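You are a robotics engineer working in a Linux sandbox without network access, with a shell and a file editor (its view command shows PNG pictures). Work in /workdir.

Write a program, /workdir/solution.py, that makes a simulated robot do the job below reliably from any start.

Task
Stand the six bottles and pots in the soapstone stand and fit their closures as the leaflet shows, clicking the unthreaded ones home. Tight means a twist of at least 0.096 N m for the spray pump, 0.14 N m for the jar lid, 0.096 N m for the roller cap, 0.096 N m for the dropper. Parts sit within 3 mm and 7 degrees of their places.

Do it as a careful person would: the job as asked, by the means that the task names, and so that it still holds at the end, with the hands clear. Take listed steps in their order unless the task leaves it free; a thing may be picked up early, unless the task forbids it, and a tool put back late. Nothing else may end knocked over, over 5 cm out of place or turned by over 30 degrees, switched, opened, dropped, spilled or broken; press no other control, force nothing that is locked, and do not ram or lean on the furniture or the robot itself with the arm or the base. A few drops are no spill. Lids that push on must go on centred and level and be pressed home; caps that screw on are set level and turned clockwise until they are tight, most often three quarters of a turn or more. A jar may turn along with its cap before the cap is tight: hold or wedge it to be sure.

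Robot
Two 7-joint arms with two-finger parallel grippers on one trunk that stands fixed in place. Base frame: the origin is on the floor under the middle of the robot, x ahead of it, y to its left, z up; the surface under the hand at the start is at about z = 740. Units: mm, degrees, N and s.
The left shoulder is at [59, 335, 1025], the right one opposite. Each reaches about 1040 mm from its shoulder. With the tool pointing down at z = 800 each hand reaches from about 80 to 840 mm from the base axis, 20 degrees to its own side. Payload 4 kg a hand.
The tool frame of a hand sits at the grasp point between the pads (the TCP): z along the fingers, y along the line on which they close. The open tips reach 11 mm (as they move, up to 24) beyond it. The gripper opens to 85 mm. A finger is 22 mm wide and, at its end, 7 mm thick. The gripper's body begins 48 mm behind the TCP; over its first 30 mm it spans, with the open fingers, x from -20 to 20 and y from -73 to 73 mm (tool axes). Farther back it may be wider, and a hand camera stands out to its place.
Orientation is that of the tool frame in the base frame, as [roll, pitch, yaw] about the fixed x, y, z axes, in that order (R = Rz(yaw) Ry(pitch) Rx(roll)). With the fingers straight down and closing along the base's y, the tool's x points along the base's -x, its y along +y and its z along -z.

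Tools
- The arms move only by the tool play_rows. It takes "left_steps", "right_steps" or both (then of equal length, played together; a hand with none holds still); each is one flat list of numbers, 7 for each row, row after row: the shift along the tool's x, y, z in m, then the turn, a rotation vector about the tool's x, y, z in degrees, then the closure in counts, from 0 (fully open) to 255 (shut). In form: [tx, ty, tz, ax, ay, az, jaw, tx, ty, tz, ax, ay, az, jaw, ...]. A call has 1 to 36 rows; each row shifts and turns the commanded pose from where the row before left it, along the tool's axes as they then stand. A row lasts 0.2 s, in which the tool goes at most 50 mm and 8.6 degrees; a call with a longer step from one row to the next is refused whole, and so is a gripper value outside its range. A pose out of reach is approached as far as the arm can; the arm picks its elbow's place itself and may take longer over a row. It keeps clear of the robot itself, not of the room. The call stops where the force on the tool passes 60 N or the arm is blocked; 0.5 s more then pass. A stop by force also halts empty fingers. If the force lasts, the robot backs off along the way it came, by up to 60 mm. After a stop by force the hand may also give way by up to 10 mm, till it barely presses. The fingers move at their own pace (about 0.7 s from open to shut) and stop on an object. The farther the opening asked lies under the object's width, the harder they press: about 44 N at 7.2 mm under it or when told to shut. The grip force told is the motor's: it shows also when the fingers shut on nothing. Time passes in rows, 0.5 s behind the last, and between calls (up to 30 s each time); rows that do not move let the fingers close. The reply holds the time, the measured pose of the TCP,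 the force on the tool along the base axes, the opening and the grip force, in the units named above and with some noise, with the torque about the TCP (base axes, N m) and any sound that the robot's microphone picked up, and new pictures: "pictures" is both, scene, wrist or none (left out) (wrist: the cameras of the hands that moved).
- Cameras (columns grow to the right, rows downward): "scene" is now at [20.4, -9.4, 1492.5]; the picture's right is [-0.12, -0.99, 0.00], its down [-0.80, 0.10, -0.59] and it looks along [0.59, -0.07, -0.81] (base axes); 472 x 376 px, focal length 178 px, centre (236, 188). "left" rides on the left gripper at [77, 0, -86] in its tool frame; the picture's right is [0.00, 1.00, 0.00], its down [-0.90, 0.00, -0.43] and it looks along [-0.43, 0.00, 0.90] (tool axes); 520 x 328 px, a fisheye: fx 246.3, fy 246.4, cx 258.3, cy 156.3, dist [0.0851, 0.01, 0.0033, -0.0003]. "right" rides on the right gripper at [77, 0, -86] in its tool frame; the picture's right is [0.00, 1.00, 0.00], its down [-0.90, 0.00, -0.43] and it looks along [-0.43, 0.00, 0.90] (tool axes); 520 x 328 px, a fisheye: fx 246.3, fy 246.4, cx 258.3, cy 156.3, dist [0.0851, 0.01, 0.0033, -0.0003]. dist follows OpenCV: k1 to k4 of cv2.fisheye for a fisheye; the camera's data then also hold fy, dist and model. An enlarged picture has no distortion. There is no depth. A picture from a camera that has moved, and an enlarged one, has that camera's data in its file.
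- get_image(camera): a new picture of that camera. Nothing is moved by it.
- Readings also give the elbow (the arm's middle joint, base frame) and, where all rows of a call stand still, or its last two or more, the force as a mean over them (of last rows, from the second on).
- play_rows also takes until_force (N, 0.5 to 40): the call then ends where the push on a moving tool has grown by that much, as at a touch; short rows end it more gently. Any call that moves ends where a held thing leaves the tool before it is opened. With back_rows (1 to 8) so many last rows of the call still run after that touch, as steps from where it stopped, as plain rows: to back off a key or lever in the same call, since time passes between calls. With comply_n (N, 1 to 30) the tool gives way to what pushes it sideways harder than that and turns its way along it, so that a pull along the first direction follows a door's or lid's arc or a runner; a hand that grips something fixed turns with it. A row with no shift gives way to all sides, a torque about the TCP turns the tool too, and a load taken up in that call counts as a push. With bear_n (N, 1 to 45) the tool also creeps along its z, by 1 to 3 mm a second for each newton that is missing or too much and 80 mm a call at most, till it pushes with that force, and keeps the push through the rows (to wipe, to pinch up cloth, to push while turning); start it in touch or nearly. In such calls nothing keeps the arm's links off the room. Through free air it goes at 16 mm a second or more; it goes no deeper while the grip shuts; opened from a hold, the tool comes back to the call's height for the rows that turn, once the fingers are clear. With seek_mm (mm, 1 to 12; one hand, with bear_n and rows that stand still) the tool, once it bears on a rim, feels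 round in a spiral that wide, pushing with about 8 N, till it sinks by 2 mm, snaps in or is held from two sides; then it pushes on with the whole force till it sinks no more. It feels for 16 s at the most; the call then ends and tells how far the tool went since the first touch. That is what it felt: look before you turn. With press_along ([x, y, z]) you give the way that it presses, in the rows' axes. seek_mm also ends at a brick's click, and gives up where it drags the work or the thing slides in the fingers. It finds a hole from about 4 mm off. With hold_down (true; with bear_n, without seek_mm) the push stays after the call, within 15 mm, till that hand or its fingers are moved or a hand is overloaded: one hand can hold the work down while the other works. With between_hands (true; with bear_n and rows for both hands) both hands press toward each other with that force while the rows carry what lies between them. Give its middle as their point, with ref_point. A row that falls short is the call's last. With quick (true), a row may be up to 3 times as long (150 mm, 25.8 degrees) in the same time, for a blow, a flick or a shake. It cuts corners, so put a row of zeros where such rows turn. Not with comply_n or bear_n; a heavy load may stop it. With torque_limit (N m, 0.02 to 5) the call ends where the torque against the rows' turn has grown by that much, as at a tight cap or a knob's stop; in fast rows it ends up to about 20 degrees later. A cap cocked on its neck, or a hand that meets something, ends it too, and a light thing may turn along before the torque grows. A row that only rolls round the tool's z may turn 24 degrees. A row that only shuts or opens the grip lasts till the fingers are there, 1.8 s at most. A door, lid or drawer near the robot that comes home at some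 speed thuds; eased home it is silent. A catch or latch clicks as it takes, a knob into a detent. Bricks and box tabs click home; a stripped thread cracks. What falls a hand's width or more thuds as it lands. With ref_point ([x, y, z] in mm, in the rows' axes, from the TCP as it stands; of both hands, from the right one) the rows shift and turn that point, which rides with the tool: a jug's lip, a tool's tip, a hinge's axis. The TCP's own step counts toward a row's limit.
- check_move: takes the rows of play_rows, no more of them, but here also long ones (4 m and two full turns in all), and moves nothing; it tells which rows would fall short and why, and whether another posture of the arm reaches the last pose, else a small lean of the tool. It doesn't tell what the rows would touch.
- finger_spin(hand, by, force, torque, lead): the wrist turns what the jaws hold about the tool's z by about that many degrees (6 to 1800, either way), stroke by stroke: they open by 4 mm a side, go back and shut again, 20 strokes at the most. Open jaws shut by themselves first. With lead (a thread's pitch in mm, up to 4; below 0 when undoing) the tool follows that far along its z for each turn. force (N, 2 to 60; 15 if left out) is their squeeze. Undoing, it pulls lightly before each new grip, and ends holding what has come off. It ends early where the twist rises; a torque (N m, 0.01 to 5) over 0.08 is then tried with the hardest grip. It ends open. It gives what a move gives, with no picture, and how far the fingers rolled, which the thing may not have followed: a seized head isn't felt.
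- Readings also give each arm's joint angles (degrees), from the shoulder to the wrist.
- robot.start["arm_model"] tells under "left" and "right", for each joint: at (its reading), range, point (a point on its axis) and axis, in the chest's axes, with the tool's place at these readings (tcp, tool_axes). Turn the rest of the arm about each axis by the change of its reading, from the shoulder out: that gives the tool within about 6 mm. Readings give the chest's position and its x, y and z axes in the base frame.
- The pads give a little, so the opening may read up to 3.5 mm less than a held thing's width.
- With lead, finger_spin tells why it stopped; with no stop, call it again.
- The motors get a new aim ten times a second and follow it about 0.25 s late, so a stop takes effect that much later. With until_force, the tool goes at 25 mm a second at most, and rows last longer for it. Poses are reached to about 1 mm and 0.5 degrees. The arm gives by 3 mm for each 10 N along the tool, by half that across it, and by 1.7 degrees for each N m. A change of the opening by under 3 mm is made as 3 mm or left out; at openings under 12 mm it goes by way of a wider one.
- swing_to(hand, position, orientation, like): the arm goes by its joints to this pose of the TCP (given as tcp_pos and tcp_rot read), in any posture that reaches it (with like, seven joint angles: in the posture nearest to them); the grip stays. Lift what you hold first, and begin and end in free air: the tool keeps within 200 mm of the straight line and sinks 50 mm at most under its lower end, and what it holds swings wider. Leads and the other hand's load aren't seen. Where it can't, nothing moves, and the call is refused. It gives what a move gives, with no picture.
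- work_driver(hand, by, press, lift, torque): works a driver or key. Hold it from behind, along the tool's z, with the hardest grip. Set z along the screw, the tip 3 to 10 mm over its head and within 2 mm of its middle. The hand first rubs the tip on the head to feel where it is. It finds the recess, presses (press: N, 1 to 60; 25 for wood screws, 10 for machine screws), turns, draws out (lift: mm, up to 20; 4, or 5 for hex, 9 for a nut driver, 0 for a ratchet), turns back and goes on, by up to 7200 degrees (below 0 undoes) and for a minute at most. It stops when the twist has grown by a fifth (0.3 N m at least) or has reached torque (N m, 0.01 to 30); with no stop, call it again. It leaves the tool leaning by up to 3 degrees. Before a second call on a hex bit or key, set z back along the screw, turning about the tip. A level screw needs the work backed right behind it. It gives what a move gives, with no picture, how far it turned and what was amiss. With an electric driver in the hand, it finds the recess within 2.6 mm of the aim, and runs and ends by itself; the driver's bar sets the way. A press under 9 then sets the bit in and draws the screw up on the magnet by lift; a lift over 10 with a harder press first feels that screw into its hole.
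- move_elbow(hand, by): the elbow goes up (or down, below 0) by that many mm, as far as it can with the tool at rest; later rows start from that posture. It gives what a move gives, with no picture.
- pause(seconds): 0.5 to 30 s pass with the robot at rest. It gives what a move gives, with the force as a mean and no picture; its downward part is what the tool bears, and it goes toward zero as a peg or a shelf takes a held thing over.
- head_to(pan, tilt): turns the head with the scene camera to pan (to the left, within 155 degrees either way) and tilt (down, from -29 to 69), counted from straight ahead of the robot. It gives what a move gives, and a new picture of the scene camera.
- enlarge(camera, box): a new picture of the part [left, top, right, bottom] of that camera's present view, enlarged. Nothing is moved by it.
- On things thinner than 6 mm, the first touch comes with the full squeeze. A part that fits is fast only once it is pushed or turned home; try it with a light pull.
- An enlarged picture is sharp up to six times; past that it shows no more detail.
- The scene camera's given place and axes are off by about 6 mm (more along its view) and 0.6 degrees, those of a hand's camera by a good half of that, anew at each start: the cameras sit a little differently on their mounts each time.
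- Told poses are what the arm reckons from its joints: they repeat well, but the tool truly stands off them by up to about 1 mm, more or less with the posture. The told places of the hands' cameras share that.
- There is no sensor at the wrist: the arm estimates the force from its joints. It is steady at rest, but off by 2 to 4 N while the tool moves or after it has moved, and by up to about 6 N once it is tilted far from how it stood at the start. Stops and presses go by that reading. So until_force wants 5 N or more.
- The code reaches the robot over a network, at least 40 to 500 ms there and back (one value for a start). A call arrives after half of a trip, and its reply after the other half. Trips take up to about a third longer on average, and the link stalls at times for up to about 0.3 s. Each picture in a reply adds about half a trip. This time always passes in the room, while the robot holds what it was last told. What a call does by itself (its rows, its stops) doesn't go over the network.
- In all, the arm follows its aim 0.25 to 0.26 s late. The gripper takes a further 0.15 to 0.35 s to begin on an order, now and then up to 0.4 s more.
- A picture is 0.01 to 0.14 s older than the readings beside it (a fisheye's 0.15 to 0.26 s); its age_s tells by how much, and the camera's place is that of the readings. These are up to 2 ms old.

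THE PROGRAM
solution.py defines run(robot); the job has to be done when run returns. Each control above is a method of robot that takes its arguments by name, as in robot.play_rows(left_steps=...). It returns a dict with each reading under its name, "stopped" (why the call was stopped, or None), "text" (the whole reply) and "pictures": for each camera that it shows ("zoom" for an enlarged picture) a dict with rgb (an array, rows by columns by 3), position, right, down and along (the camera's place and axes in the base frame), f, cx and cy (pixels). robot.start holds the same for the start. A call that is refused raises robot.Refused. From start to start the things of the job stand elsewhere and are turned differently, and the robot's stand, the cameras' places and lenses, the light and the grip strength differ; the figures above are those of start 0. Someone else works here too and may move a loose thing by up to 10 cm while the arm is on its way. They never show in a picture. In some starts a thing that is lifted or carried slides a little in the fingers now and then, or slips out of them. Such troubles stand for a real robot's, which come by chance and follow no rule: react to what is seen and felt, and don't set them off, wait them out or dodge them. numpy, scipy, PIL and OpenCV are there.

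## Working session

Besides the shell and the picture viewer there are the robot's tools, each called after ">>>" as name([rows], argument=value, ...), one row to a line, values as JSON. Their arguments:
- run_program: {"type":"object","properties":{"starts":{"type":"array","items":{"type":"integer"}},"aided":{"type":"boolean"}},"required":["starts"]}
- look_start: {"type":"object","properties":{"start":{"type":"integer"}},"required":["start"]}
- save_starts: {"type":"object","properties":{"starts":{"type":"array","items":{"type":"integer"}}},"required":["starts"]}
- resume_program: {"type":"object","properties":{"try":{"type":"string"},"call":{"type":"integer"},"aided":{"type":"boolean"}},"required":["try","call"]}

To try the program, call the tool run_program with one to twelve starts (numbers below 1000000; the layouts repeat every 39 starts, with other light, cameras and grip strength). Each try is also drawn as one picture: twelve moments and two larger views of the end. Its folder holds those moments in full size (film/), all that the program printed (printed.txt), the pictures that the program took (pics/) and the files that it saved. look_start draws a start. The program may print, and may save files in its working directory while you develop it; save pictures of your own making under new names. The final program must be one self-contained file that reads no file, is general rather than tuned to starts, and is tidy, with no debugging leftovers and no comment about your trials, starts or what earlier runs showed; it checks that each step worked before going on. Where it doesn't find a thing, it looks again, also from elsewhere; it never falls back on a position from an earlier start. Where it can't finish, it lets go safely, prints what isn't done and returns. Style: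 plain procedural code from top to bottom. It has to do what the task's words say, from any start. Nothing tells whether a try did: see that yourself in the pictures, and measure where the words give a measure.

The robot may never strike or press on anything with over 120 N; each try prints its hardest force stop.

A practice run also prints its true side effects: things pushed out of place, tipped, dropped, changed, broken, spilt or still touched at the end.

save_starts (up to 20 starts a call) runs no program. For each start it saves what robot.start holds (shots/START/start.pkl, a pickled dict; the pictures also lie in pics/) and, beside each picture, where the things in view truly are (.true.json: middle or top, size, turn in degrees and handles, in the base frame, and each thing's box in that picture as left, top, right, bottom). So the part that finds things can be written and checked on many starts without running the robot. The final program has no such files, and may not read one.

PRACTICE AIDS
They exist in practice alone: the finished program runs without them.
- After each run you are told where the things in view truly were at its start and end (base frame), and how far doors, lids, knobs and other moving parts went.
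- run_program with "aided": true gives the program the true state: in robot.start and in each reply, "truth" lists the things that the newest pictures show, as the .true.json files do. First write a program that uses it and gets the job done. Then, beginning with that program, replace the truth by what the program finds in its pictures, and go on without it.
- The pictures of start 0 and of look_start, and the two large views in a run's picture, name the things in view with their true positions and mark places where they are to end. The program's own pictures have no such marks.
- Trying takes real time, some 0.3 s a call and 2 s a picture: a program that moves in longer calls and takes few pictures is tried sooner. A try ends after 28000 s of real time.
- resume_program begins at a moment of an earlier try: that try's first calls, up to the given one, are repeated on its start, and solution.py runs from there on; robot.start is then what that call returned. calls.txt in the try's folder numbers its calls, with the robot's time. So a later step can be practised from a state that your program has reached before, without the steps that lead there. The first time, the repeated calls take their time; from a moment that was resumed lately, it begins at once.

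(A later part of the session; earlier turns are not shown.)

```bash
cd /workdir && cat src/a_kin.py src/b_shapes.py src/c_motion.py
```

```text
import itertools

import cv2
import numpy as np
from scipy import ndimage, optimize
from scipy.spatial.transform import Rotation

HANDS = ("left", "right")
UP = np.array([0.0, 0.0, 1.0])
TABLE = 740.0
SHELF = 1530.0   # the arms stay under the height of the wall shelf
BACK = 45.0    # how far from a grip the hand comes and goes along its fingers
REST = {"left": [250, 325, 1120], "right": [280, -540, 1080]}
LINK = {}      # the robot, and whether it has lately heard a click
NOW = {}       # its newest readings
ARMS = {}      # joint axes of each arm
CAMERAS = {}   # lens, mount and measured correction of each hand's camera
ROOM = {}      # table, walls, boards and what else stays where it is
POSES = {}     # where each loose thing was last seen
LAST = {}      # near where each lost thing was last known
SNAGS = []     # tool poses at which a grip went wrong
HELD = {}      # hand: (part, its pose in the tool frame)
TAKEN = {}     # hand: where that part was picked up
DONE = []      # parts that are in their places
PUSHED = []    # parts that have had a second push, once for each
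RECENT = []    # the views whose colours are kept at hand
JAWS = {}      # hand: opening asked for


class Setback(Exception):
    """A step did not go as planned."""


def unit(v):
    v = np.asarray(v, float)
    return v / np.maximum(np.linalg.norm(v, axis=-1, keepdims=True), 1e-12)


def turn(vector):
    """Rotation matrix of a rotation vector in degrees."""
    return Rotation.from_rotvec(np.asarray(vector, float), degrees=True).as_matrix()


def frame(rotation, position):
    pose = np.eye(4)
    pose[:3, :3] = rotation
    pose[:3, 3] = position
    return pose


def shifted(pose, shift):
    return frame(pose[:3, :3], pose[:3, 3] + shift)


def placed(pose, points):
    return np.asarray(points, float) @ pose[:3, :3].T + pose[:3, 3]


def inverse(pose):
    return frame(pose[:3, :3].T, -pose[:3, :3].T @ pose[:3, 3])


def angle_between(a, b):
    return float(np.degrees(np.arccos(np.clip(unit(a) @ unit(b), -1, 1))))


def turn_between(a, b):
    return Rotation.from_matrix(a[:3, :3].T @ b[:3, :3]).as_rotvec(degrees=True)


def hand_down(yaw, lean=0.0):
    """Fingers down, camera toward the heading yaw; a positive lean raises the camera's side."""
    return turn([0, 0, yaw]) @ turn([0, -lean, 0]) @ np.diag([1.0, -1.0, -1.0])


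def learn_arms(start):
    chest = np.array(start["chest position"], float)
    axes = np.array(start["chest axes"], float)
    for hand in HANDS:
        model = start["arm_model"][hand]
        ARMS[hand] = {"at": np.array(model["at"], float), "range": np.array(model["range"], float),
                      "point": np.array(model["point"]) @ axes + chest,
                      "axis": unit(np.array(model["axis"]) @ axes),
                      "tcp": np.array(model["tcp"]) @ axes + chest,
                      "tool": (np.array(model["tool_axes"]) @ axes).T}


def forward(hand, joints):
    """Joint points, joint axes, TCP and tool axes for a batch of joint readings."""
    arm = ARMS[hand]
    count = len(joints)
    rotation = np.tile(np.eye(3), (count, 1, 1))
    shift = np.zeros((count, 3))
    points, axes = np.zeros((count, 7, 3)), np.zeros((count, 7, 3))
    change = np.radians(joints - arm["at"])
    for i in range(7):
        x, y, z = arm["axis"][i]
        cross = np.array([[0, -z, y], [z, 0, -x], [-y, x, 0]])
        points[:, i] = rotation @ arm["point"][i] + shift
        axes[:, i] = rotation @ arm["axis"][i]
        angle = change[:, i, None, None]
        rotation = rotation @ (np.eye(3) + np.sin(angle) * cross + (1 - np.cos(angle)) * (cross @ cross))
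        shift = points[:, i] - rotation @ arm["point"][i]
    return points, axes, rotation @ arm["tcp"] + shift, rotation @ arm["tool"]


def solve_joints(hand, poses, joints, rounds=12, free=np.ones(7)):
    """Least-change joint angles for a batch of tool poses, and what each misses by."""
    joints = np.array(joints, float)
    for _ in range(rounds):
        points, axes, tcp, tool = forward(hand, joints)
        twist = Rotation.from_matrix(poses[:, :3, :3] @ tool.transpose(0, 2, 1)).as_rotvec()
        error = np.concatenate([(poses[:, :3, 3] - tcp) / 300, twist], axis=1)
        miss = 300 * np.linalg.norm(error, axis=1)
        if miss.max() < 0.2:
            break
        jacobian = np.concatenate([np.cross(axes, tcp[:, None] - points) / 300, axes], axis=2) * free[:, None]
        gram = jacobian.transpose(0, 2, 1) @ jacobian + 1e-3 * np.eye(6)
        step = (jacobian @ np.linalg.solve(gram, error[..., None]))[..., 0]
        joints += np.degrees(step / np.maximum(1, np.abs(step).max(axis=1, keepdims=True) / 0.6))
        joints[:, 3] = np.maximum(joints[:, 3], 3)
    return joints, miss


def postures(hand, poses, swivel):
    """Elbow-up joint angles for a batch of tool poses, once for each way that the wrist can bend."""
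    arm = ARMS[hand]
    upper, lower, end = np.linalg.norm(np.diff([*arm["point"][[1, 3, 5]], arm["tcp"]], axis=0), axis=1)
    wrist = poses[:, :3, 3] - poses[:, :3, 2] * end
    out = wrist - arm["point"][1]
    span = np.linalg.norm(out, axis=1)
    bend = np.arccos(np.clip((span ** 2 - upper ** 2 - lower ** 2) / (2 * upper * lower), -0.9, 0.99))
    ahead, aside = (lower * np.sin(bend) * part(np.radians(swivel)) for part in (np.cos, np.sin))
    along = upper + lower * np.cos(bend)
    joints = np.zeros((len(poses), 7))
    joints[:, 1] = np.arccos(np.clip(out[:, 2] / np.hypot(along, ahead), -1, 1)) - np.arctan2(ahead, along)
    outward = along * np.sin(joints[:, 1]) + ahead * np.cos(joints[:, 1])
    joints[:, 0] = np.arctan2(out[:, 1], out[:, 0]) + np.arctan2(aside, outward)
    joints[:, 2], joints[:, 3] = np.radians(swivel), bend
    joints = np.degrees(joints)
    joints[:, [0, 2]] *= np.sign(arm["axis"][0, 2])
    axes, _, tool = forward(hand, joints)[1:]
    basis = np.stack([np.cross(axes[:, 5], axes[:, 4]), axes[:, 5], axes[:, 4]], axis=2)
    rest = basis.transpose(0, 2, 1) @ poses[:, :3, :3] @ tool.transpose(0, 2, 1) @ basis
    joints[:, 4:] = np.degrees([np.arctan2(rest[:, 1, 2], rest[:, 0, 2]), np.arccos(np.clip(rest[:, 2, 2], -1, 1)),
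                                np.arctan2(rest[:, 2, 1], -rest[:, 2, 0])]).T
    joints, miss = solve_joints(hand, poses, joints, 5, np.array([1.0, 1, 0, 1, 1, 1, 1]))
    both = np.array([joints, joints * [1, 1, 1, 1, 1, -1, 1] + [0, 0, 0, 0, 180, 0, 180]])
    both = (both + 180) % 360 - 180
    return both, np.where(miss < 1, joint_room(hand, both), -1)


def joint_room(hand, joints):
    """Degrees left to the nearest joint limit."""
    low, high = ARMS[hand]["range"].T
    return np.minimum(joints - low, high - joints).min(axis=-1)


def tool_poses(hand, joints):
    tcp, tool = forward(hand, joints)[2:]
    poses = np.tile(np.eye(4), (len(joints), 1, 1))
    poses[:, :3, :3], poses[:, :3, 3] = tool, tcp
    return poses


def bottle(half, shoulder, neck, height):
    """Outline of a square bottle as rings (height, half width, corner radius)."""
    corner = 0.48 * half
    return [(0, half - 2, corner - 1), (2, half, corner), (shoulder - 4.5, half, corner),
            (shoulder - 1.3, half - 1.4, corner), (shoulder, neck, neck), (height, neck, neck)]


def lathed(*profile):
    """Outline of a round thing from (height, radius) pairs."""
    return [(z, r, r) for z, r in profile]


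PARTS = {
    "almond oil bottle": dict(rings=bottle(16, 54.5, 8.6, 68), mouth=(68, 6)),
    "roller bottle": dict(rings=bottle(13, 59.5, 8.1, 72), mouth=(72, 6)),
    "rose water bottle": dict(rings=bottle(18, 72.5, 8.6, 86), mouth=(86, 6)),
    "powder shaker": dict(rings=bottle(21, 51, 16.7, 62), mouth=(62, 14.3)),
    "kohl pot": dict(rings=bottle(15, 32, 7.7, 40), mouth=(40, 4.1)),
    "cream jar": dict(rings=bottle(24, 23.7, 21.2, 34), mouth=(34, 18)),
    "spray pump": dict(rings=lathed((0, 1.5), (54, 1.5), (59, 4.3), (62, 4.3), (62, 13), (77.3, 13), (79.5, 11),
                                    (79.5, 10), (85, 10), (86, 9), (86, 2), (94, 2))),
    "spray nozzle": dict(rings=lathed((0, 7.5), (12.5, 7.5), (14, 6.2)), mouth=(0, 3)),
    "spray cap": dict(rings=lathed((0, 13), (24, 13), (26, 11.3)), mouth=(0, 11)),
    "roller ball insert": dict(rings=lathed((0, 4.3), (1.5, 5.7), (7, 5.7), (7, 8.5), (9.5, 8.5), (9.5, 7.25),
                                            (16.5, 7.25), (18.3, 5.5), (18.3, 4.2), (20, 3), (21, 0.8))),
    "roller cap": dict(rings=lathed((0, 11.8), (28.3, 11.8), (30, 10.3)), mouth=(0, 10)),
    "dropper": dict(rings=lathed((0, 1.5), (10, 3.2), (46, 3.2), (46, 12.4), (62, 12.4), (64, 10.5), (64, 8),
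                                 (66, 8), (68, 6.3), (82, 7), (88.5, 5), (90, 3))),
    "inner disc": dict(rings=lathed((0, 17), (3, 18), (3, 20.5), (5, 20.5), (5, 5.8), (13, 5.8), (14, 5))),
    "jar lid": dict(rings=lathed((0, 25), (22, 25), (24, 23.3)), mouth=(0, 22.5)),
    "kohl stick": dict(rings=lathed((0, 1.1), (2, 1.5), (20, 1.5), (24, 3.6), (28, 3.6), (28, 7.2), (41, 7.2),
                                    (44.5, 4), (49.5, 5), (55, 0.3))),
    "sifter": dict(rings=lathed((0, 13), (1.5, 14), (6, 14), (6, 17), (13, 17), (14, 16.2))),
    "shaker cap": dict(rings=lathed((0, 21), (20, 21), (22, 19.4)), mouth=(0, 18)),
}
SLEEVES = {"long sleeve": (78, 8.8, 4.7), "middle sleeve": (62, 8.6, 4), "short sleeve": (32, 8, 4),
           "ring": (10, 10.2, 6.2)}
PARTS.update({name: dict(rings=lathed((0, radius), (high, radius)), mouth=(high, bore))
              for name, (high, radius, bore) in SLEEVES.items()})

# A colour is a stretch between two tints, taken against the stand's, and a tolerance.
WHITE = (0.01, 0.07, 0.06, -0.02, 0.05)
GOLD = (0.08, -0.62, 0.3, -1.0, 0.1)
WOOD = (0.12, -0.2, 0.22, -0.36, 0.06)
COLOURS = {"almond oil bottle": (0.45, -0.3, 0.6, -0.9, 0.08), "roller bottle": (-0.12, 0.45, -0.45, 0.85, 0.15),
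           "rose water bottle": (0.4, 0.18, 0.62, 0.28, 0.08), "powder shaker": (0.17, -0.7, 0.4, -1.8, 0.12),
           "kohl pot": (0, 0.1, 0.04, 0.03, 0.12), "cream jar": (0.02, 0.05, 0.07, -0.15, 0.05), "spray pump": WHITE,
           "spray nozzle": (0.85, 0.36, 1.35, 0.65, 0.13), "spray cap": (0.17, 0.13, 0.25, 0.09, 0.05),
           "roller ball insert": WHITE, "roller cap": (-0.08, 0.1, 0.08, -0.02, 0.06), "dropper": (0, 0.1, 0.04, 0.03, 0.12),
           "inner disc": (-0.22, -0.15, -0.36, -0.27, 0.06), "jar lid": GOLD, "kohl stick": GOLD, "sifter": WHITE,
           "shaker cap": (0.42, -0.3, 0.75, -0.9, 0.09), "label": (0.03, -0.08, 0.14, -0.22, 0.07),
           **dict.fromkeys(SLEEVES, WOOD)}
LABELLED = ("almond oil bottle", "roller bottle", "rose water bottle", "powder shaker", "kohl pot")
DARK = ("kohl pot", "dropper")
POINTED = ("kohl stick", "roller ball insert")
MIRRORING = ("roller cap",)
SLEEVED = {"spray pump": "long sleeve", "dropper": "middle sleeve", "kohl stick": "short sleeve", "roller ball insert": "ring"}
POCKETS = {"almond oil bottle": (82, 38), "roller bottle": (0, 38), "rose water bottle": (-82, 38),
           "powder shaker": (82, -30), "kohl pot": (0, -30), "cream jar": (-82, -30)}
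# Stretches along its axis by which each part may be gripped.
GRIPS = {"almond oil bottle": [(2, 50), (56, 68)], "roller bottle": [(2, 55), (61, 72)],
         "rose water bottle": [(2, 68), (74, 86)], "powder shaker": [(2, 46), (53, 62)],
         "kohl pot": [(2, 27), (33, 40)], "cream jar": [(2, 19), (25, 34)], "spray pump": [(62, 77)],
         "spray nozzle": [(0, 12.5)], "spray cap": [(0, 24)], "roller ball insert": [(7, 16.5)],
         "roller cap": [(0, 28)], "dropper": [(46, 62)], "inner disc": [(6.3, 13), (1, 5)], "jar lid": [(0, 22)],
         "kohl stick": [(28, 41)], "sifter": [(6, 13)], "shaker cap": [(0, 20)]}
# In the leaflet's order: what each closure goes on, its height on that when home, and its twist in N m if threaded.
SEATS = {"spray pump": ("rose water bottle", 11, 0.096), "spray nozzle": ("spray pump", 87, 0),
         "spray cap": ("spray pump", 79, 0), "roller ball insert": ("roller bottle", 65, 0),
         "roller cap": ("roller bottle", 61, 0.096), "dropper": ("almond oil bottle", 9, 0.096),
         "inner disc": ("cream jar", 30, 0), "jar lid": ("cream jar", 25, 0.14), "kohl stick": ("kohl pot", 12, 0),
         "sifter": ("powder shaker", 56, 0), "shaker cap": ("powder shaker", 53, 0)}
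STAND = {"half": (125, 70), "high": 23, "depth": 13}
BOARD = {"half": (150, 140), "high": 10, "rim": 4}
LEAFLET = {"half": 210, "high": 310, "lean": 12}


def prism(pose, half_x, half_y, low, high, corner=0.0):
    """A rounded box along a pose's z, as one row: axes, centre, half sizes, corner radius."""
    centre = placed(pose, [0, 0, (low + high) / 2])
    return np.r_[pose[:3, :3].ravel(), centre, half_x, half_y, (high - low) / 2, corner]


def prism_distance(points, prisms):
    """Signed distances of points (..., n, 3) from prisms (..., 16)."""
    axes = prisms[..., :9].reshape(prisms.shape[:-1] + (3, 3))
    local = np.abs((points - prisms[..., None, 9:12]) @ axes) - prisms[..., None, 12:15]
    corner = prisms[..., None, 15]
    x, y, z = local[..., 0] + corner, local[..., 1] + corner, local[..., 2]
    side = np.hypot(np.maximum(x, 0), np.maximum(y, 0)) + np.minimum(np.maximum(x, y), 0) - corner
    return np.hypot(np.maximum(side, 0), np.maximum(z, 0)) + np.minimum(np.maximum(side, z), 0)


def blocked(points, directions, prisms, margin=0.0):
    """Which rays from points along directions run into one of the prisms."""
    if len(prisms) == 0:
        return np.zeros(len(points), bool)
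    axes, half = prisms[:, :9].reshape(-1, 3, 3), prisms[:, None, 12:15] + margin
    start, way = (points - prisms[:, None, 9:12]) @ axes, directions @ axes + 1e-9
    ends = (-half - start) / way, (half - start) / way
    near, far = np.minimum(*ends).max(axis=2), np.maximum(*ends).min(axis=2)
    radius = (np.linalg.norm(prisms[:, 12:14] - prisms[:, 15:], axis=1) + prisms[:, 15] + margin)[:, None]
    start, way = start[..., :2], way[..., :2]
    speed = (way * way).sum(axis=2) + 1e-12
    middle = -(start * way).sum(axis=2) / speed
    spread = middle ** 2 - ((start * start).sum(axis=2) - radius ** 2) / speed
    chord = np.sqrt(np.maximum(spread, 0))
    near, far = np.maximum(np.maximum(near, middle - chord), 0), np.minimum(np.minimum(far, middle + chord), 1)
    return ((spread > 0) & (far > near)).any(axis=0)


def part_prisms(name, pose):
    if name == "stand":
        return [prism(pose, *STAND["half"], -STAND["high"], 0)]
    stack = []
    rings = PARTS[name]["rings"]
    for below, above in zip(rings[:-1], rings[1:]):
        _, half, corner = max(below, above, key=lambda ring: ring[1])
        if above[0] - below[0] < 0.1:
            continue
        if stack and abs(stack[-1][2] - half) < 1.7:
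            stack[-1][1:] = [above[0], *max(stack[-1][2:], [half, corner])]
        else:
            stack.append([below[0], above[0], half, corner])
    return [prism(pose, half, half, low, high, corner) for low, high, half, corner in stack]
< truncated lines 291-333 >
...corner - 0.3)
                              for a, b in zip(rings[:-1], rings[1:]) if b[0] - a[0] > 0.5
                              for half, corner in [min(a[1:], b[1:], key=lambda ring: ring[0])]])


def tip_reach(opening):
    """How far the fingertips stand out beyond the TCP at an opening."""
    return np.sqrt(57.5 ** 2 - (opening / 2 - 5.7) ** 2) - 33


def box_points(pose, half_x, half_y, low, high):
    steps = np.linspace(-1, 1, 6)
    grid = np.stack(np.meshgrid(steps, steps, steps), axis=-1).reshape(-1, 3)
    shell = grid[np.abs(grid).max(axis=1) == 1]
    return placed(pose, shell * [half_x, half_y, (high - low) / 2] + [0, 0, (low + high) / 2])


def link_box(start, end, half_x, half_y):
    """A finger link between two points (y, z) of the tool frame."""
    run = np.subtract(end, start)
    rotation = turn([np.degrees(np.arctan2(-run[0], run[1])), 0, 0])
    return frame(rotation, [0, *start]), half_x, half_y, -half_y, np.linalg.norm(run) + half_y


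def gripper_boxes(opening):
    """The hand in its tool frame as boxes; the first four are the fingers' ends."""
    tip, gap = tip_reach(opening), opening / 2
    swing = np.radians(43) * (1 - opening / 85.3)
    knuckle = np.array([30.6 + 31.8 * np.cos(swing - 0.13), -83.5 + 31.8 * np.sin(swing - 0.13)])
    boxes = []
    for half_x, near, far, low, high in ((11, 0, 7.3, -38, 0), (7, 7, 14, -38, -4), (12, 1, 20, -52, -37)):
        boxes += [(frame(np.eye(3), [0, side * (gap + (near + far) / 2), tip]), half_x, (far - near) / 2, low, high)
                  for side in (1, -1)]
    for side in (np.array([1, 1]), np.array([-1, 1])):
        boxes.append(link_box(knuckle * side, [gap + 25.5, tip - 51] * side, 15, 7))
        boxes.append(link_box([13.2, -77.5] * side, [gap + 7.5, tip - 44.5] * side, 19.5, 6.5))
        boxes.append((frame(np.eye(3), [0, 22 * side[0], 0]), 16, 22, -98, -47))
    for yaw in (0, 45, 90, 135):
        boxes.append((frame(turn([0, 0, yaw]), [0, 0, 0]), 37, 15, -150, -97))
    boxes.append((frame(np.eye(3), [-44, 0, 0]), 12, 17, -122, -78))
    boxes.append((frame(turn([0, -25.4, 0]), [81, 0, -99]), 14, 14, -14, 14))
    boxes.append((frame(np.eye(3), [52, 0, 0]), 18, 6, -128, -100))
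    boxes += [(frame(np.eye(3), [57, y, 0]), 23, 24, -164, -136) for y in (-23, 23)]
    return boxes


def nearest(poses, clusters, prisms, far=30.0):
    """Least distance, up to far, between prisms and each cluster of points carried by each pose."""
    gaps = np.full((len(poses), len(clusters)), far)
    centres = clusters.mean(axis=1)
    radii = np.linalg.norm(clusters - centres[:, None], axis=2).max(axis=1)
    reach = (np.linalg.norm(centres, axis=1) + radii).max()
    prisms = prisms[prism_distance(poses[:, :3, 3], prisms).min(axis=1) < reach + far]
    if len(prisms):
        middles = (centres @ poses[:, :3, :3].transpose(0, 2, 1) + poses[:, None, :3, 3]).reshape(-1, 3)
        rough = prism_distance(middles, prisms).reshape(len(prisms), len(poses), -1) - radii
        which, pose, cluster = np.nonzero(rough < far)
        for at in range(0, len(which), 2000):
            w, p, c = which[at:at + 2000], pose[at:at + 2000], cluster[at:at + 2000]
            points = clusters[c] @ poses[p, :3, :3].transpose(0, 2, 1) + poses[p, None, :3, 3]
            np.minimum.at(gaps, (p, c), prism_distance(points, prisms[w]).min(axis=1))
    return gaps


def hand_points(opening):
    return np.array([box_points(*box) for box in gripper_boxes(opening)])


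def arm_balls(hand, joints):
    """Centres of a chain of balls that fills the arm from the shoulder to the gripper."""
    points = forward(hand, np.asarray(joints, float))[0]
    corners = points[:, [1, 3, 5, 6]]
    return np.concatenate([corners[:, i, None] + np.linspace(0, 1, count)[:, None] *
                           (corners[:, i + 1] - corners[:, i])[:, None] for i, count in enumerate((9, 9, 6))], axis=1)


def call(control, **arguments):
    try:
        reply = getattr(LINK["robot"], control)(**arguments)
    except LINK["robot"].Refused as refusal:
        raise Setback(f"{control} was refused: {refusal}")
    NOW.update(reply)
    if any(line.startswith("heard") and ("snap" in line or "click" in line) for line in reply["text"].splitlines()):
        LINK["clicked"] = True
    return reply


def tool(hand):
    return frame(Rotation.from_euler("xyz", NOW[hand + "_tcp_rot"], degrees=True).as_matrix(), NOW[hand + "_tcp_pos"])


def angles(hand):
    return np.array(NOW[hand + "_joint angles"], float)


def width(hand):
    return float(np.clip(NOW[hand + "_gripper_width"], 0, 85))


def force_on(hand):
    return np.array(NOW[hand + "_wrist_force"], float)


def other(hand):
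    return HANDS[hand == "left"]


def note_berth(hand):
    """Note where an arm stands, with a wide berth round it for the other arm to keep away from."""
    points = forward(hand, angles(hand)[None])[0][0]
    corners = [*points[[1, 3, 5]], tool(hand)[:3, 3]]
    rows = ROOM["berths"][hand] = []
    for start, end, radius in zip(corners[:-1], corners[1:], (85, 85, 125)):
        axes = Rotation.align_vectors([end - start], [UP])[0].as_matrix()
        rows.append(prism(frame(axes, start), radius, radius, -60, np.linalg.norm(end - start) + 45, radius))


def obstacles(hand=None, skip=()):
    """All that is in the way, with the other arm at its rest if a hand is named."""
    rows = [row for name, row in ROOM["fixtures"].items() if name not in skip] + (ROOM["berths"][other(hand)] if hand else [])
    for name, pose in POSES.items():
        if name not in skip:
            rows += part_prisms(name, pose)
    return np.array(rows)


def part_clusters(name, pose):
    skin = PARTS[name]["skin"]
    thirds = np.array_split(skin[np.argsort(skin[:, 2], kind="stable")], 3)
    return placed(pose, [third[np.linspace(0, len(third) - 1, 152).astype(int)] for third in thirds])


def hand_clusters(opening, held=None):
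    """Clusters of points on a hand and on what it holds, in the tool frame."""
    return np.concatenate([hand_points(opening), part_clusters(*held)]) if held else hand_points(opening)


def carried(hand):
    return hand_clusters(width(hand), HELD.get(hand))


def arm_gaps(hand, joints, prisms):
    balls = arm_balls(hand, joints)
    prisms = prisms[prisms[:, 12:15].max(axis=1) > 25]
    gaps = prism_distance(balls.reshape(-1, 3), prisms).min(axis=0).reshape(len(joints), -1)
    return gaps.min(axis=1) - 50


def path_gaps(hand, joints, clusters, prisms, slack=0.0):
    """How far the hand with its load, and the arm with some slack, keep from the prisms in each posture."""
    gaps = nearest(tool_poses(hand, joints), clusters, prisms).min(axis=1)
    return np.minimum(gaps, arm_gaps(hand, joints, prisms) - 8 + slack)


def best_postures(hand, poses, near, prisms):
    """For each tool pose the handiest joint angles and a cost, which is infinite out of reach."""
    poses = np.asarray(poses)
    best, cost = np.zeros((len(poses), 7)), np.full(len(poses), np.inf)
    for swivel in (0, 22, -22, 45, -45, 70, -70):
        todo = np.nonzero(cost > abs(swivel) / 30)[0]
        for joints, room in zip(*postures(hand, poses[todo], swivel)) if len(todo) else ():
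            gap = np.full(len(todo), -1.0)
            if (room > 6).any():
                gap[room > 6] = arm_gaps(hand, joints[room > 6], prisms)
            price = (abs(swivel) / 30 + np.abs(joints - near).max(axis=1) / 120 + np.maximum(0, 20 - room) / 7
                     + np.maximum(0, 45 - gap) / 12 + np.maximum(0, 20 - np.abs(joints[:, 5])) / 12
                     + np.maximum(0, 32 - joints[:, 3]) / 6)
            better = (gap > 20) & (joints[:, 3] > 18) & (price < cost[todo])
            best[todo[better]], cost[todo[better]] = joints[better], price[better]
    return best, cost


def between(start, end, step=10.0, angle=4.0):
    """Poses along the straight way from start to end, both included."""
    twist, shift = turn_between(start, end), end[:3, 3] - start[:3, 3]
    count = int(max(1, np.ceil(np.linalg.norm(shift) / step), np.ceil(np.linalg.norm(twist) / angle)))
    return np.array([frame(start[:3, :3] @ turn(twist * share), start[:3, 3] + shift * share)
                     for share in np.linspace(0, 1, count + 1)])


def follow(hand, joints, start, end):
    """The joint angles that rows from start to end will pass through, or None where the arm can't follow."""
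    path = [np.asarray(joints, float)]
    least = min(2, joint_room(hand, path[0]) - 1.5)
    for pose in between(start, end, 12, 5)[1:]:
        joints, miss = solve_joints(hand, pose[None], path[-1][None], 6)
        if miss[0] > 1 or joint_room(hand, joints[0]) < least or joints[0, 3] < min(12, path[0][3] - 1):
            return None
        path.append(joints[0])


def play(hand, rows, **options):
    """Play rows of shift (mm) and turn (degrees); returns the last reply."""
    counts = int(round(np.clip(255 * (1 - JAWS[hand] / 85), 0, 255)))
    for at in range(0, len(rows), 36):
        steps = [float(x) for row in rows[at:at + 36] for x in (*np.divide(row[:3], 1000), *row[3:], counts)]
        reply = call("play_rows", **{hand + "_steps": steps}, **options)
        if reply["stopped"]:
            break
    return reply


def rows_between(start, end, step, angle):
    poses = between(start, end, step, angle)
    return [[*(inverse(a) @ b)[:3, 3], *turn_between(a, b)] for a, b in zip(poses[:-1], poses[1:])]


def check_arrival(hand, goal, reply):
    if reply["stopped"] or np.linalg.norm(tool(hand)[:3, 3] - goal[:3, 3]) > 4 or \
            np.linalg.norm(turn_between(tool(hand), goal)) > 3:
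        raise Setback(f"the {hand} hand did not get there: {reply['stopped']}")


def glide(hand, goal, step=40.0, angle=8.0):
    """Go straight to a pose; an arm that starts under strain needs a second go."""
    reply = play(hand, rows_between(tool(hand), goal, step, angle))
    if not reply["stopped"] and np.linalg.norm(tool(hand)[:3, 3] - goal[:3, 3]) > 2:
        reply = play(hand, rows_between(tool(hand), goal, min(step, 10), angle))
    check_arrival(hand, goal, reply)


def feel(hand, goal, force, step=4.0):
    """Go straight toward a goal until something is touched; returns how far short of it the hand is left, at ease."""
    way = unit((goal - tool(hand))[:3, 3])
    stopped = play(hand, rows_between(tool(hand), goal, step, 2), until_force=force)["stopped"]
    short = float(way @ (goal - tool(hand))[:3, 3])
    if not stopped and short > 1.5:
        play(hand, [[*-way @ tool(hand)[:3, :3] * short / 2, 0, 0, 0]] * 2)
    return short


def set_jaws(hand, opening):
    JAWS[hand] = opening
    return play(hand, [np.zeros(6)])


def swing(hand, joints, goal):
    """Go by the joints, in pieces so short that the robot takes them and the arm keeps to the way that was checked."""
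    start, done = angles(hand), 0.0
    longest = [36] * 6 + [75] if hand in HELD else [70] * 6 + [360]
    piece = 1 / (int((np.abs(joints - start) / longest).max()) + 1)
    while done < 0.999:
        like = start + (done + piece) * (joints - start)
        pose = goal if done + piece > 0.999 else tool_poses(hand, like[None])[0]
        try:
            reply = call("swing_to", hand=hand, position=pose[:3, 3].tolist(), like=like.tolist(),
                         orientation=Rotation.from_matrix(pose[:3, :3]).as_euler("xyz", True).tolist())
        except Setback:
            note("REFUSED", angles(hand), like, list(HELD))
            if piece * np.abs(joints - start).max() < 6:
                raise
            piece /= 2
            continue
        check_arrival(hand, pose, reply)
        done += piece


def joint_line(hand, start, end):
    coarse = tool_poses(hand, np.linspace(start, end, 9))[:, :3, 3]
    length = np.linalg.norm(np.diff(coarse, axis=0), axis=1).sum() + 2.5 * np.abs(end - start).max()
    return np.linspace(start, end, int(length / 12) + 2)


def route(hand, start, goal, clusters, prisms):
    """Legs (pose, joint angles or None for a straight line) from one (pose, joint angles) to another, or None."""
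    def gap(path):
        return -1.0 if path is None else path_gaps(hand, path, clusters, prisms, slack).min()

    slack = max(0, 23 - arm_gaps(hand, start[1][None], prisms)[0])
    margins = [min(gap(joints[None]) - 1.5, 12) for _, joints in (start, goal)]
    straight = follow(hand, start[1], start[0], goal[0]) if np.abs(goal[1] - start[1]).max() < 60 else None
    if straight is not None and np.abs(straight[-1] - goal[1]).max() < 14 and gap(straight) > max(min(margins), 5):
        return [(goal[0], None)]
    for rise in (0, 50, 110, 180, 260):
        level = min(start[0][2, 3], goal[0][2, 3]) + rise
        tops = [shifted(pose, UP * max(0, level - pose[2, 3])) for pose, _ in (start, goal)]
        lifts = [follow(hand, joints, pose, top) for (pose, joints), top in zip((start, goal), tops)]
        if any(lift is None or gap(lift) < margin for lift, margin in zip(lifts, margins)):
            break
        if gap(joint_line(hand, lifts[0][-1], lifts[1][-1])) > 12:
            return [(tops[0], None), (tops[1], lifts[1][-1]), (goal[0], None)]
    return None


def free_way(hand, start, goal, clusters, prisms):
    """A route that leads clear of everything, by way of a stop high up if need be; or None."""
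    legs = route(hand, start, goal, clusters, prisms)
    side = 1 if hand == "left" else -1
    for pose in [frame(hand_down(yaw), [420, side * y, 1080]) for y in (130, 260) for yaw in (0, 90, -90)]:
        if legs is None:
            stop = pose, postures(hand, pose[None], 0)[0][0, 0]
            last = route(hand, stop, goal, clusters, prisms)
            first = last and route(hand, start, stop, clusters, prisms)
            legs = first and first + last
    return legs


def travel(hand, goal, posture=None):
    """Bring the hand to a pose in free air without touching anything."""
    prisms = obstacles(hand)
    if posture is None:
        posture, cost = (row[0] for row in best_postures(hand, [goal], angles(hand), prisms))
        if not np.isfinite(cost):
            raise Setback(f"the {hand} hand can't reach {goal[:3, 3].round()}")
    legs = free_way(hand, (tool(hand), angles(hand)), (goal, posture), carried(hand), prisms)
    if legs is None:
        raise Setback(f"the {hand} hand has no free way to {goal[:3, 3].round()}")
    for pose, joints in legs:
        if joints is not None:
            swing(hand, joints, pose)
        elif np.linalg.norm(pose[:3, 3] - tool(hand)[:3, 3]) > 2 or np.linalg.norm(turn_between(pose, tool(hand))) > 1:
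            glide(hand, pose)


def rest(hand):
    """Take an arm out of the way, to its own side."""
    goal = frame(hand_down(0, -10), REST[hand])
    if np.linalg.norm(tool(hand)[:3, 3] - goal[:3, 3]) > 20:
        travel(hand, goal)
        note_berth(hand)


def engage(hand):
    """Make room for a hand to work."""
    rest(other(hand))
```

```bash
cd /workdir && sed -n 122,175p src/b_shapes.py; cat src/d_camera.py src/e_room.py src/f_edges.py
```

```text
            continue
        if stack and abs(stack[-1][2] - half) < 1.7:
            stack[-1][1:] = [above[0], *max(stack[-1][2:], [half, corner])]
        else:
            stack.append([below[0], above[0], half, corner])
    return [prism(pose, half, half, low, high, corner) for low, high, half, corner in stack]


def ring_points(rings):
    """Points round each ring, the outward directions there and the length that each point stands for."""
    rings = np.array(rings, float)
    flat, corner = (rings[:, 1] - rings[:, 2])[:, None, None], rings[:, 2, None, None]
    square = flat.max() > 0
    bends = np.radians(np.linspace(0, 90, 6) if square else np.arange(0, 90, 7.5))
    outward, offsets = np.c_[np.cos(bends), np.sin(bends)], np.ones((len(bends), 2))
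    if square:
        outward = np.r_[outward, np.tile([0, 1], (6, 1))]
        offsets = np.r_[offsets, np.c_[np.linspace(1, -1, 8)[1:-1], np.ones(6)]]
    quarters = [turn([0, 0, 90 * k])[:2, :2].T for k in range(4)]
    outward, offsets = (np.concatenate([rows @ quarter for quarter in quarters]) for rows in (outward, offsets))
    level = np.broadcast_to(rings[:, 0, None, None], (len(rings), len(outward), 1))
    points = np.concatenate([flat * offsets + corner * outward, level], axis=2)
    lengths = np.linalg.norm(np.roll(points, 1, axis=1) - np.roll(points, -1, axis=1), axis=2) / 2
    return points, np.c_[outward, np.zeros(len(outward))], lengths


def prepare_shape(shape):
    """Add to a shape the surface points and normals that drawing and fitting it need."""
    rings = np.array(shape["rings"], float)
    points, outward, lengths = ring_points(rings)
    rise = np.diff(points, axis=0)
    sides = unit(outward * rise[..., 2:] - UP * (rise * outward).sum(axis=2, keepdims=True))
    cap = np.broadcast_to(UP, (1,) + outward.shape)
    shape.update(rings=rings, points=points, outward=outward, lengths=lengths, height=rings[-1, 0],
                 normals=np.concatenate([-cap, sides, cap]), radius=rings[:, 1].max(),
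                 square=bool((rings[:, 1] > rings[:, 2]).any()))
    fine = np.arange(0.25, shape["height"], 0.5)
    shape["middle"] = UP * np.average(fine, weights=np.interp(fine, rings[:, 0], rings[:, 1]) ** 2)
    below, above = shape["normals"][:-1], shape["normals"][1:]
    shape["folds"] = np.degrees(np.arctan2(above[..., 2], (above * outward).sum(axis=2))
                                - np.arctan2(below[..., 2], (below * outward).sum(axis=2)))
    hull = cv2.convexHull(np.r_[rings[:, [1, 0]], rings[:, [1, 0]] * [-1, 1]].astype(np.float32))[:, 0]
    shape["rests"] = [float(np.degrees(np.arctan2(run[1], run[0]))) for at, run in zip(hull, np.roll(hull, -1, axis=0) - hull)
                      if run[1] >= 0 and run @ run > 30 and 0.15 < (shape["middle"][1:] - at) @ run / (run @ run) < 0.9]
    shape["extent"] = np.linalg.norm(points - shape["middle"], axis=2).max()
    levels = np.linspace(0.03, 0.97, 14) * shape["height"]
    slices = np.stack([levels] + [np.interp(levels, rings[:, 0], rings[:, k]) for k in (1, 2)], axis=1)
    shape["skin"] = np.concatenate([points[:, ::4], ring_points(slices)[0][:, ::4]]).reshape(-1, 3)
    shape["core"] = np.array([prism(np.eye(4), half - 0.3, half - 0.3, a[0] + 0.2, b[0] - 0.2, corner - 0.3)
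                              for a, b in zip(rings[:-1], rings[1:]) if b[0] - a[0] > 0.5
                              for half, corner in [min(a[1:], b[1:], key=lambda ring: ring[0])]])


def tip_reach(opening):


def camera_pose(picture):
    left, _, right = np.linalg.svd(np.stack([picture["right"], picture["down"], picture["along"]], axis=1))
    return frame(left @ right, picture["position"])


def learn_cameras(start):
    for hand in HANDS:
        picture = start["pictures"][hand]
        CAMERAS[hand] = {"mount": inverse(tool(hand)) @ camera_pose(picture), "fix": np.eye(4),
                         "f": np.array([picture["f"], picture["fy"]]), "dist": np.array(picture["dist"], float),
                         "centre": np.array([picture["cx"], picture["cy"]]), "size": picture["rgb"].shape[1::-1]}


def make_view(picture, hand=None):
    view = {"rgb": picture["rgb"], "f": picture["f"], "centre": np.array([picture["cx"], picture["cy"]]),
            "told": camera_pose(picture), "pose": camera_pose(picture), "hand": hand}
    if hand:
        view.update(pose=view["told"] @ CAMERAS[hand]["fix"], tool=tool(hand), opening=width(hand),
                    held=HELD.get(hand))
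    return view


def project(view, points):
    local = (points - view["pose"][:3, 3]) @ view["pose"][:3, :3]
    return view["centre"] + view["f"] * local[..., :2] / np.maximum(local[..., 2:], 1)


def inside(view, pixels, border=2):
    return ((pixels > border) & (pixels < np.array(view["rgb"].shape[1::-1]) - border)).all(axis=-1)


def sample(image, pixels, border=cv2.BORDER_REPLICATE):
    """The image's values at an array of pixel places."""
    flat = (pixels.reshape(-1, 2) - 0.5).astype(np.float32)
    grid = np.concatenate([flat, np.zeros((1024 - len(flat) % 1024, 2), np.float32)]).reshape(-1, 1024, 2)
    values = cv2.remap(image, grid, None, cv2.INTER_LINEAR, borderMode=border)
    return values.reshape((-1,) + image.shape[2:])[:len(flat)].reshape(pixels.shape[:-1] + image.shape[2:])


def snap(hand, box):
    return make_view(call("enlarge", camera=hand, box=[int(round(x)) for x in box])["pictures"]["zoom"], hand)


def lens_pixels(hand, points):
    """Where the hand's camera shows points that are given in the tool frame."""
    camera = CAMERAS[hand]
    local = placed(inverse(camera["mount"] @ camera["fix"]), points)
    angle = np.arctan2(np.linalg.norm(local[..., :2], axis=-1), local[..., 2])
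    bent = angle * np.polyval([*camera["dist"][::-1], 1], angle ** 2)
    return camera["centre"] + camera["f"] * unit(local[..., :2]) * bent[..., None]


def photograph(hand, points):
    """An enlarged picture of the hand's camera that just takes in some points."""
    camera = CAMERAS[hand]
    pixels = lens_pixels(hand, placed(inverse(tool(hand)), points))
    half = np.clip(np.ptp(pixels, axis=0).max() / 2, 36, 150)
    middle = np.clip((pixels.min(axis=0) + pixels.max(axis=0)) / 2, half + 1, np.array(camera["size"]) - half - 1)
    return snap(hand, [*(middle - half), *(middle + half)])


def settle():
    call("pause", seconds=0.5)


def ball(centre, radius):
    return centre + radius * np.r_[np.eye(3), -np.eye(3)]


def viewpoint(hand, target, distance, yaw, lean):
    """The tool pose at which the camera faces a target from some distance."""
    camera = frame(hand_down(yaw, lean), [0, 0, 0]) @ CAMERAS[hand]["mount"]
    return frame(hand_down(yaw, lean), target - distance * camera[:3, 2] - camera[:3, 3])


def colours(view):
    """Brightness and two colour differences, a little smoothed, in sixteenths."""
    if "colours" not in view:
        mix = np.array([[0.3, 0.4, 0.3], [0.9, -0.9, 0], [0.45, 0.45, -0.9]], np.float32)
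        view["colours"] = cv2.GaussianBlur(view["rgb"].astype(np.float32) @ (16 * mix.T), (0, 0), 0.8).astype(np.int16)
        RECENT.append(view)
        if len(RECENT) > 10:
            del RECENT.pop(0)["colours"]
    return view["colours"]


def tint(rgb):
    """Log ratios red to green and blue to green."""
    logs = np.log(np.asarray(rgb, np.float32) + 6)
    return logs[..., [0, 2]] - logs[..., 1:2]


def table_picture(views, height, step):
    """The plane at a height as the views show it, and the place (x, y) of each of its cells."""
    places = np.stack(np.meshgrid(np.arange(100, 1250, step), np.arange(-1100, 1100, step), indexing="ij"), axis=-1)
    picture = np.zeros(places.shape[:2] + (3,), np.uint8)
    for view in views:
        pixels = project(view, np.dstack([places, np.full(places.shape[:2], height)]))
        picture[inside(view, pixels)] = sample(view["rgb"], pixels[inside(view, pixels)])
    return picture, places


def blobs(mask, least):
    count, labels, stats, _ = cv2.connectedComponentsWithStats(mask.astype(np.uint8))
    order = sorted(range(1, count), key=lambda k: -stats[k, cv2.CC_STAT_AREA])
    return [labels == k for k in order if stats[k, cv2.CC_STAT_AREA] >= least]


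def block(low, high):
    middle, half = np.add(low, high) / 2, np.subtract(high, low) / 2
    return prism(frame(np.eye(3), middle), half[0], half[1], -half[2], half[2])


def note_leaflet(foot, margin):
    ROOM["leaflet"] = foot
    face = foot @ frame(turn([0, LEAFLET["lean"], 0]), [0, 0, 0]) @ frame(np.eye(3), [60, 0, 0])
    ROOM["fixtures"]["leaflet"] = prism(face, 60 + margin, LEAFLET["half"] + margin, -30, LEAFLET["high"])


def find_room(views):
    """Find the table's top between the walls, the leaflet and the boards."""
    step, top = 4, ROOM["top"]
    picture, places = table_picture(views, top, step)
    shade = tint(cv2.GaussianBlur(picture, (0, 0), 0.8))
    x, y = places[..., 0], places[..., 1]
    wood_tint = np.median(shade[(np.abs(x - 350) < 70) & (np.abs(y) < 250)], axis=0)
    wood = np.linalg.norm((shade - wood_tint) / [0.17, 0.32], axis=2) < 1
    wood = blobs(ndimage.binary_opening(wood, np.ones((2, 2))), 0)[0]
    front, back = x[wood.sum(axis=1) > 25, 0][[0, -1]]
    right, left = y[0, wood.sum(axis=0) > 25][[0, -1]]
    ROOM.update(low=np.array([front, right]), high=np.array([back, left]))
    fixtures = ROOM["fixtures"]
    fixtures["table"] = block([front, right - 500, top - 100], [back + 500, left + 500, top])
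    fixtures["back wall"] = block([back - 10, -2000, 0], [back + 500, 2000, 2500])
    fixtures["left wall"] = block([-500, left - 10, 0], [2000, left + 500, 2500])
    fixtures["window sill"] = block([back - 75, -2000, top + 320], [back + 500, 2000, top + 420])
    depth = np.where(wood, x, 0).max(axis=0)
    cut = (depth < back - 110) & (y[0] > right + 40) & (y[0] < left - 40)
    if cut.sum() < 25:
        raise Setback("the leaflet is not in view")
    foot = np.percentile(depth[cut], 55)
    span = y[0, blobs((cut & (depth < foot + 40))[None], 0)[0][0]]
    note_leaflet(frame(np.eye(3), [foot, span.mean(), top]), 20)
    bare = (~wood & (shade[..., 0] < wood_tint[0] - 0.1) & (x < back - 60)).astype(np.float32)
    size = 2 * np.array(BOARD["half"]) // step
    within, around = (ndimage.uniform_filter(bare, size + extra) for extra in (-2, 6))
    fit = (2.2 * within - 1.2 * around) * ((places > ROOM["low"] + 130) & (places < ROOM["high"] - 130)).all(axis=2)
    for number in range(2):
        middle = places[np.unravel_index(fit.argmax(), fit.shape)]
        fit[(np.abs(places - middle) < 2 * np.array(BOARD["half"]) + 60).all(axis=2)] = 0
        ROOM["boards"][number] = frame(np.eye(3), [*middle, top + BOARD["high"]])
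        fixtures[number] = prism(ROOM["boards"][number], *BOARD["half"], -BOARD["high"], 0)


def spot_stand(views):
    """The stand's rough pose, by the pattern of its dark pockets."""
    step, height = 3, ROOM["top"] + STAND["high"]
    picture, places = table_picture(views, height, step)
    grey = picture[..., 1:].mean(axis=2).astype(np.float32)
    grid = np.stack(np.meshgrid(*[np.arange(-48, 49) * step] * 2, indexing="ij"), axis=-1)
    on_table = ((places > ROOM["low"] + 60) & (places < ROOM["high"] - 60)).all(axis=2)[48:-48, 48:-48]
    best = (-1, None)
    for yaw in range(0, 360, 6):
        local = grid @ turn([0, 0, yaw])[:2, :2]
        pattern = np.ones(grid.shape[:2], np.float32)
        for name, place in POCKETS.items():
            pattern[np.abs(local - place).max(axis=2) < PARTS[name]["radius"]] = 0
        mask = (np.abs(local) < STAND["half"]).all(axis=2).astype(np.float32)
        scores = np.nan_to_num(cv2.matchTemplate(grey, pattern, cv2.TM_CCOEFF_NORMED, mask=mask), posinf=0) * on_table
        row, column = np.unravel_index(scores.argmax(), scores.shape)
        if scores.max() > best[0]:
            best = (scores.max(), frame(turn([0, 0, yaw]), [*places[row + 48, column + 48], height]))
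    return best


def square_edges(middle, half_x, half_y, count, sign):
    spread = np.linspace(-0.85, 0.85, count)[:, None]
    sides = np.array([[1, 0, 0], [0, 1, 0], [-1, 0, 0], [0, -1, 0]])
    points = [(side + spread * np.cross(UP, side)) * [half_x, half_y, 0] + [*middle, 0] for side in sides]
    return np.concatenate(points), np.repeat(sides * sign, count, axis=0)


def flat_outline(name):
    """The top edges of the stand with its empty pockets or of a board, or the leaflet's lower edges."""
    if name == "leaflet":
        side = np.linspace(4, 60, 20)[:, None] * (turn([0, LEAFLET["lean"], 0]) @ UP)
        foot = np.linspace(-0.95, 0.95, 80)[:, None] * [0, LEAFLET["half"], 0]
        points = np.r_[foot, side + [0, LEAFLET["half"], 0], side - [0, LEAFLET["half"], 0]]
        outward = np.repeat([[-1, 0, 0], [0, 1, 0], [0, -1, 0]], [80, 20, 20], axis=0)
        return {"points": points, "outward": outward, "tangents": np.repeat(unit([foot[0], side[0]]), [80, 40], axis=0),
                "weights": np.full(len(points), 3.0), "outer": np.ones(len(points), bool)}
    if name == "board":
        squares = [square_edges((0, 0), *np.subtract(BOARD["half"], BOARD["rim"]), 30, 1)]
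    else:
        squares = [square_edges((0, 0), *STAND["half"], 20, 1)]
        squares += [square_edges(place, *[PARTS[part]["radius"] + 0.5] * 2, 8, -1)
                    for part, place in POCKETS.items() if part not in DONE]
    points, outward = (np.concatenate(column) for column in zip(*squares))
    return {"points": points, "outward": outward, "tangents": np.cross(UP, outward),
            "weights": np.full(len(points), 3.0), "outer": np.ones(len(points), bool)}


def outline(name, eye):
    """The edges of a thing that show from a place in its own frame."""
    if name not in PARTS:
        return flat_outline(name)
    shape = PARTS[name]
    points, normals, folds = shape["points"], shape["normals"], shape["folds"]
    sight = unit(eye - points)
    below, above = (normals[:-1] * sight).sum(axis=2), (normals[1:] * sight).sum(axis=2)
    rim = ((below > 0) != (above > 0)) & (folds > 0)
    flat = np.maximum(np.abs(normals[:-1, :, 2]), np.abs(normals[1:, :, 2])) > 0.99
    crease = (below > 0) & (above > 0) & (np.abs(folds) > np.where(flat, 30, 60))
    around = np.broadcast_to(np.cross(UP, shape["outward"]), points.shape)
    keep = rim | crease
    groups = [(points[keep], (normals[:-1] + normals[1:])[keep], around[keep],
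               (shape["lengths"] * np.where(rim, 1, 0.4))[keep], rim[keep])]
    band, column = np.nonzero((above[:-1] > 0) != (np.roll(above[:-1], -1, axis=1) > 0))
    beside = (column + 1) % points.shape[1]
    share = (above[band, column] / (above[band, column] - above[band, beside]))[:, None]
    low, high, out = (rows[at, column] + share * (rows[at, beside] - rows[at, column])
                      for rows, at in ((points, band), (points, band + 1), (normals, band + 1)))
    length = np.linalg.norm(high - low, axis=1)
    counts = np.ceil(length / 2).astype(int)
    line = np.repeat(np.arange(len(band)), counts)
    along = (np.arange(len(line)) - (np.cumsum(counts) - counts)[line] + 0.5) / counts[line]
    groups.append((low[line] + along[:, None] * (high - low)[line], out[line], unit(high - low)[line],
                   length[line] / counts[line], np.ones(len(line), bool)))
    level, radius = shape.get("mouth", (0, 0))
    if radius and (eye[2] - level) * (1 if level else -1) > 0.25 * np.linalg.norm(eye):
        circle = np.exp(1j * np.linspace(0, 2 * np.pi, 32, endpoint=False))
        out = np.c_[circle.real, circle.imag, np.zeros(32)]
        groups.append((out * radius + UP * level, -out, np.cross(UP, out), np.full(32, radius / 8), np.zeros(32, bool)))
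    points, outward, tangents, weights, outer = (np.concatenate(column) for column in zip(*groups))
    sight = eye - points
    across = np.cross(tangents, unit(sight))
    weights = weights * np.linalg.norm(across, axis=1)
    across = unit(across) * np.sign((across * outward).sum(axis=1) + 1e-9)[:, None]
    backed = outer & blocked(points + 0.6 * across, -sight, shape["core"])
    keep = ~blocked(points, sight, shape["core"])
    return {"points": points[keep], "outward": across[keep], "tangents": tangents[keep],
            "weights": (weights * np.where(backed, 0.4, 1))[keep], "outer": (outer & ~backed)[keep]}


def screens(view, name):
    """What may hide a thing in a view: the fingers and the other things."""
    rows = [row for thing, pose in POSES.items() if thing not in (name, "stand") for row in part_prisms(thing, pose)]
    if view["hand"]:
        rows += [prism(view["tool"] @ box[0], box[1] + 1, box[2] + 1, box[3] - 1, box[4] + 1)
                 for box in gripper_boxes(view["opening"])[:12]]
        if view.get("held") and view["held"][0] != name:
            rows += part_prisms(view["held"][0], view["tool"] @ view["held"][1])
    return np.array(rows).reshape(-1, 16)


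def edge_search(view, pixels, normals, reach, polarity):
    """How far along each normal the most likely edge lies, and how strong it is."""
    steps = np.arange(-np.ceil(reach) - 1.5, np.ceil(reach) + 1.6, 0.5)
    sideways = np.array([-2, 0, 2])[:, None, None, None] * (normals[:, None, ::-1] * [1, -1])
    profile = sample(colours(view), pixels[:, None] + steps[:, None] * normals[:, None] + sideways).mean(axis=0) / 16
    slope = profile[:, :-4] - profile[:, 4:]
    strength = np.linalg.norm(slope, axis=2) if polarity is None else np.maximum(slope @ polarity, 0)
    before, middle, after = strength[:, :-2], strength[:, 1:-1], strength[:, 2:]
    places = steps[3:-3]
    merit = ((middle >= before) & (middle > after)) * middle / (middle + 25) * np.exp(-(places / reach) ** 2)
    at = np.arange(len(pixels)), merit.argmax(axis=1)
    bend = np.minimum(before[at] - 2 * middle[at] + after[at], -1e-6)
    return places[at[1]] + np.clip(0.25 * (before[at] - after[at]) / bend, -0.5, 0.5), middle[at] * (merit[at] > 0)


def match_edges(name, pose, view, reach):
    """Pair the visible edges of a thing with edges in a view, searching reach mm to either side."""
    eye = view["pose"][:3, 3]
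    edges = outline(name, placed(inverse(pose), eye))
    points = placed(pose, edges["points"])
    pixels = project(view, points)
    scale = view["f"] / max(np.linalg.norm(points.mean(axis=0) - eye), 1)
    keep = inside(view, pixels, 3)
    if name in PARTS:
        keep &= prism_distance(points, np.array(part_prisms("stand", POSES["stand"])))[0] > -1
    keep[keep] = ~blocked(points[keep], eye - points[keep], screens(view, name))
    seen = edges["weights"][keep].sum() / edges["weights"].sum()
    edges = {key: column[keep] for key, column in edges.items()}
    points, pixels = points[keep], pixels[keep]
    normals = unit(project(view, points + edges["tangents"] @ pose[:3, :3].T) - pixels)[:, ::-1] * [1, -1]
    outward = project(view, points + edges["outward"] @ pose[:3, :3].T) - pixels
    normals *= np.sign((normals * outward).sum(axis=1) + 1e-9)[:, None]
    polarity = {"stand": np.array([1, 0, -0.7]), "board": np.array([0, 0, -1.5]),
                "leaflet": np.array([0.3, -0.7, -1])}.get(name)
    offsets, strength = edge_search(view, pixels, normals, max(reach * scale, 2), polarity)
    return dict(edges, world=points, pixels=pixels, normals=normals, offsets=offsets, strength=strength,
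                scale=scale, seen=seen)


def fit(name, pose, views, reaches, loose, axes=np.eye(3)):
    """Refine a pose on the edges in some views; loose is how far (mm, degrees) it may be off along and about axes."""
    prior = pose
    middle = PARTS[name]["middle"] if name in PARTS else np.zeros(3)
    stiffness = np.kron(np.eye(2), axes) / np.square(loose) @ np.kron(np.eye(2), axes).T
    for reach in reaches:
        centre = placed(pose, middle)
        rows, errors, weights, noise = [np.zeros((0, 6))], [[]], [[]], [[]]
        for view in views:
            match = match_edges(name, pose, view, reach)
            local = placed(inverse(view["pose"]), match["world"])
            lean = (match["normals"] * local[:, :2]).sum(axis=1) / local[:, 2]
            push = np.c_[match["normals"], -lean] @ view["pose"][:3, :3].T
            rows.append(np.c_[push, np.radians(np.cross(match["world"] - centre, push))])
            errors.append(match["offsets"] * local[:, 2] / view["f"])
            blur = np.hypot(0.2, 0.5 / match["scale"])
            weights.append(match["weights"] * np.clip((match["strength"] - 3) / 12, 0, 1) / blur ** 2 / 12)
            noise.append(np.full(len(local), blur))
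        rows, errors, weights, noise = (np.concatenate(column) for column in (rows, errors, weights, noise))
        strayed = np.r_[centre - placed(prior, middle), pose[:3, :3] @ turn_between(prior, pose)]
        step = np.zeros(6)
        for share in (0.6, 0.4, 0.25, 0.15):
            trust = weights / (1 + ((errors - rows @ step) / np.maximum(noise, share * reach)) ** 2) ** 2
            step = np.linalg.solve(rows.T * trust @ rows + stiffness, rows.T * trust @ errors - stiffness @ strayed)
        rotation = turn(step[3:]) @ pose[:3, :3]
        pose = frame(rotation, centre + step[:3] - rotation @ middle)
    return pose


def support(name, pose, views):
    """The share of a thing's visible edges that the views bear out, and how much of it they show."""
    found = total = seen = 0.0
    for view in views:
        match = match_edges(name, pose, view, 1.2)
        near = np.exp(-(match["offsets"] / np.hypot(0.9, 0.6 * match["scale"])) ** 2)
        found += (match["weights"] * near * np.clip((match["strength"] - 4) / 8, 0, 1)).sum()
        total += match["weights"].sum()
        seen += match["seen"]
    return found / max(total, 1), seen
```

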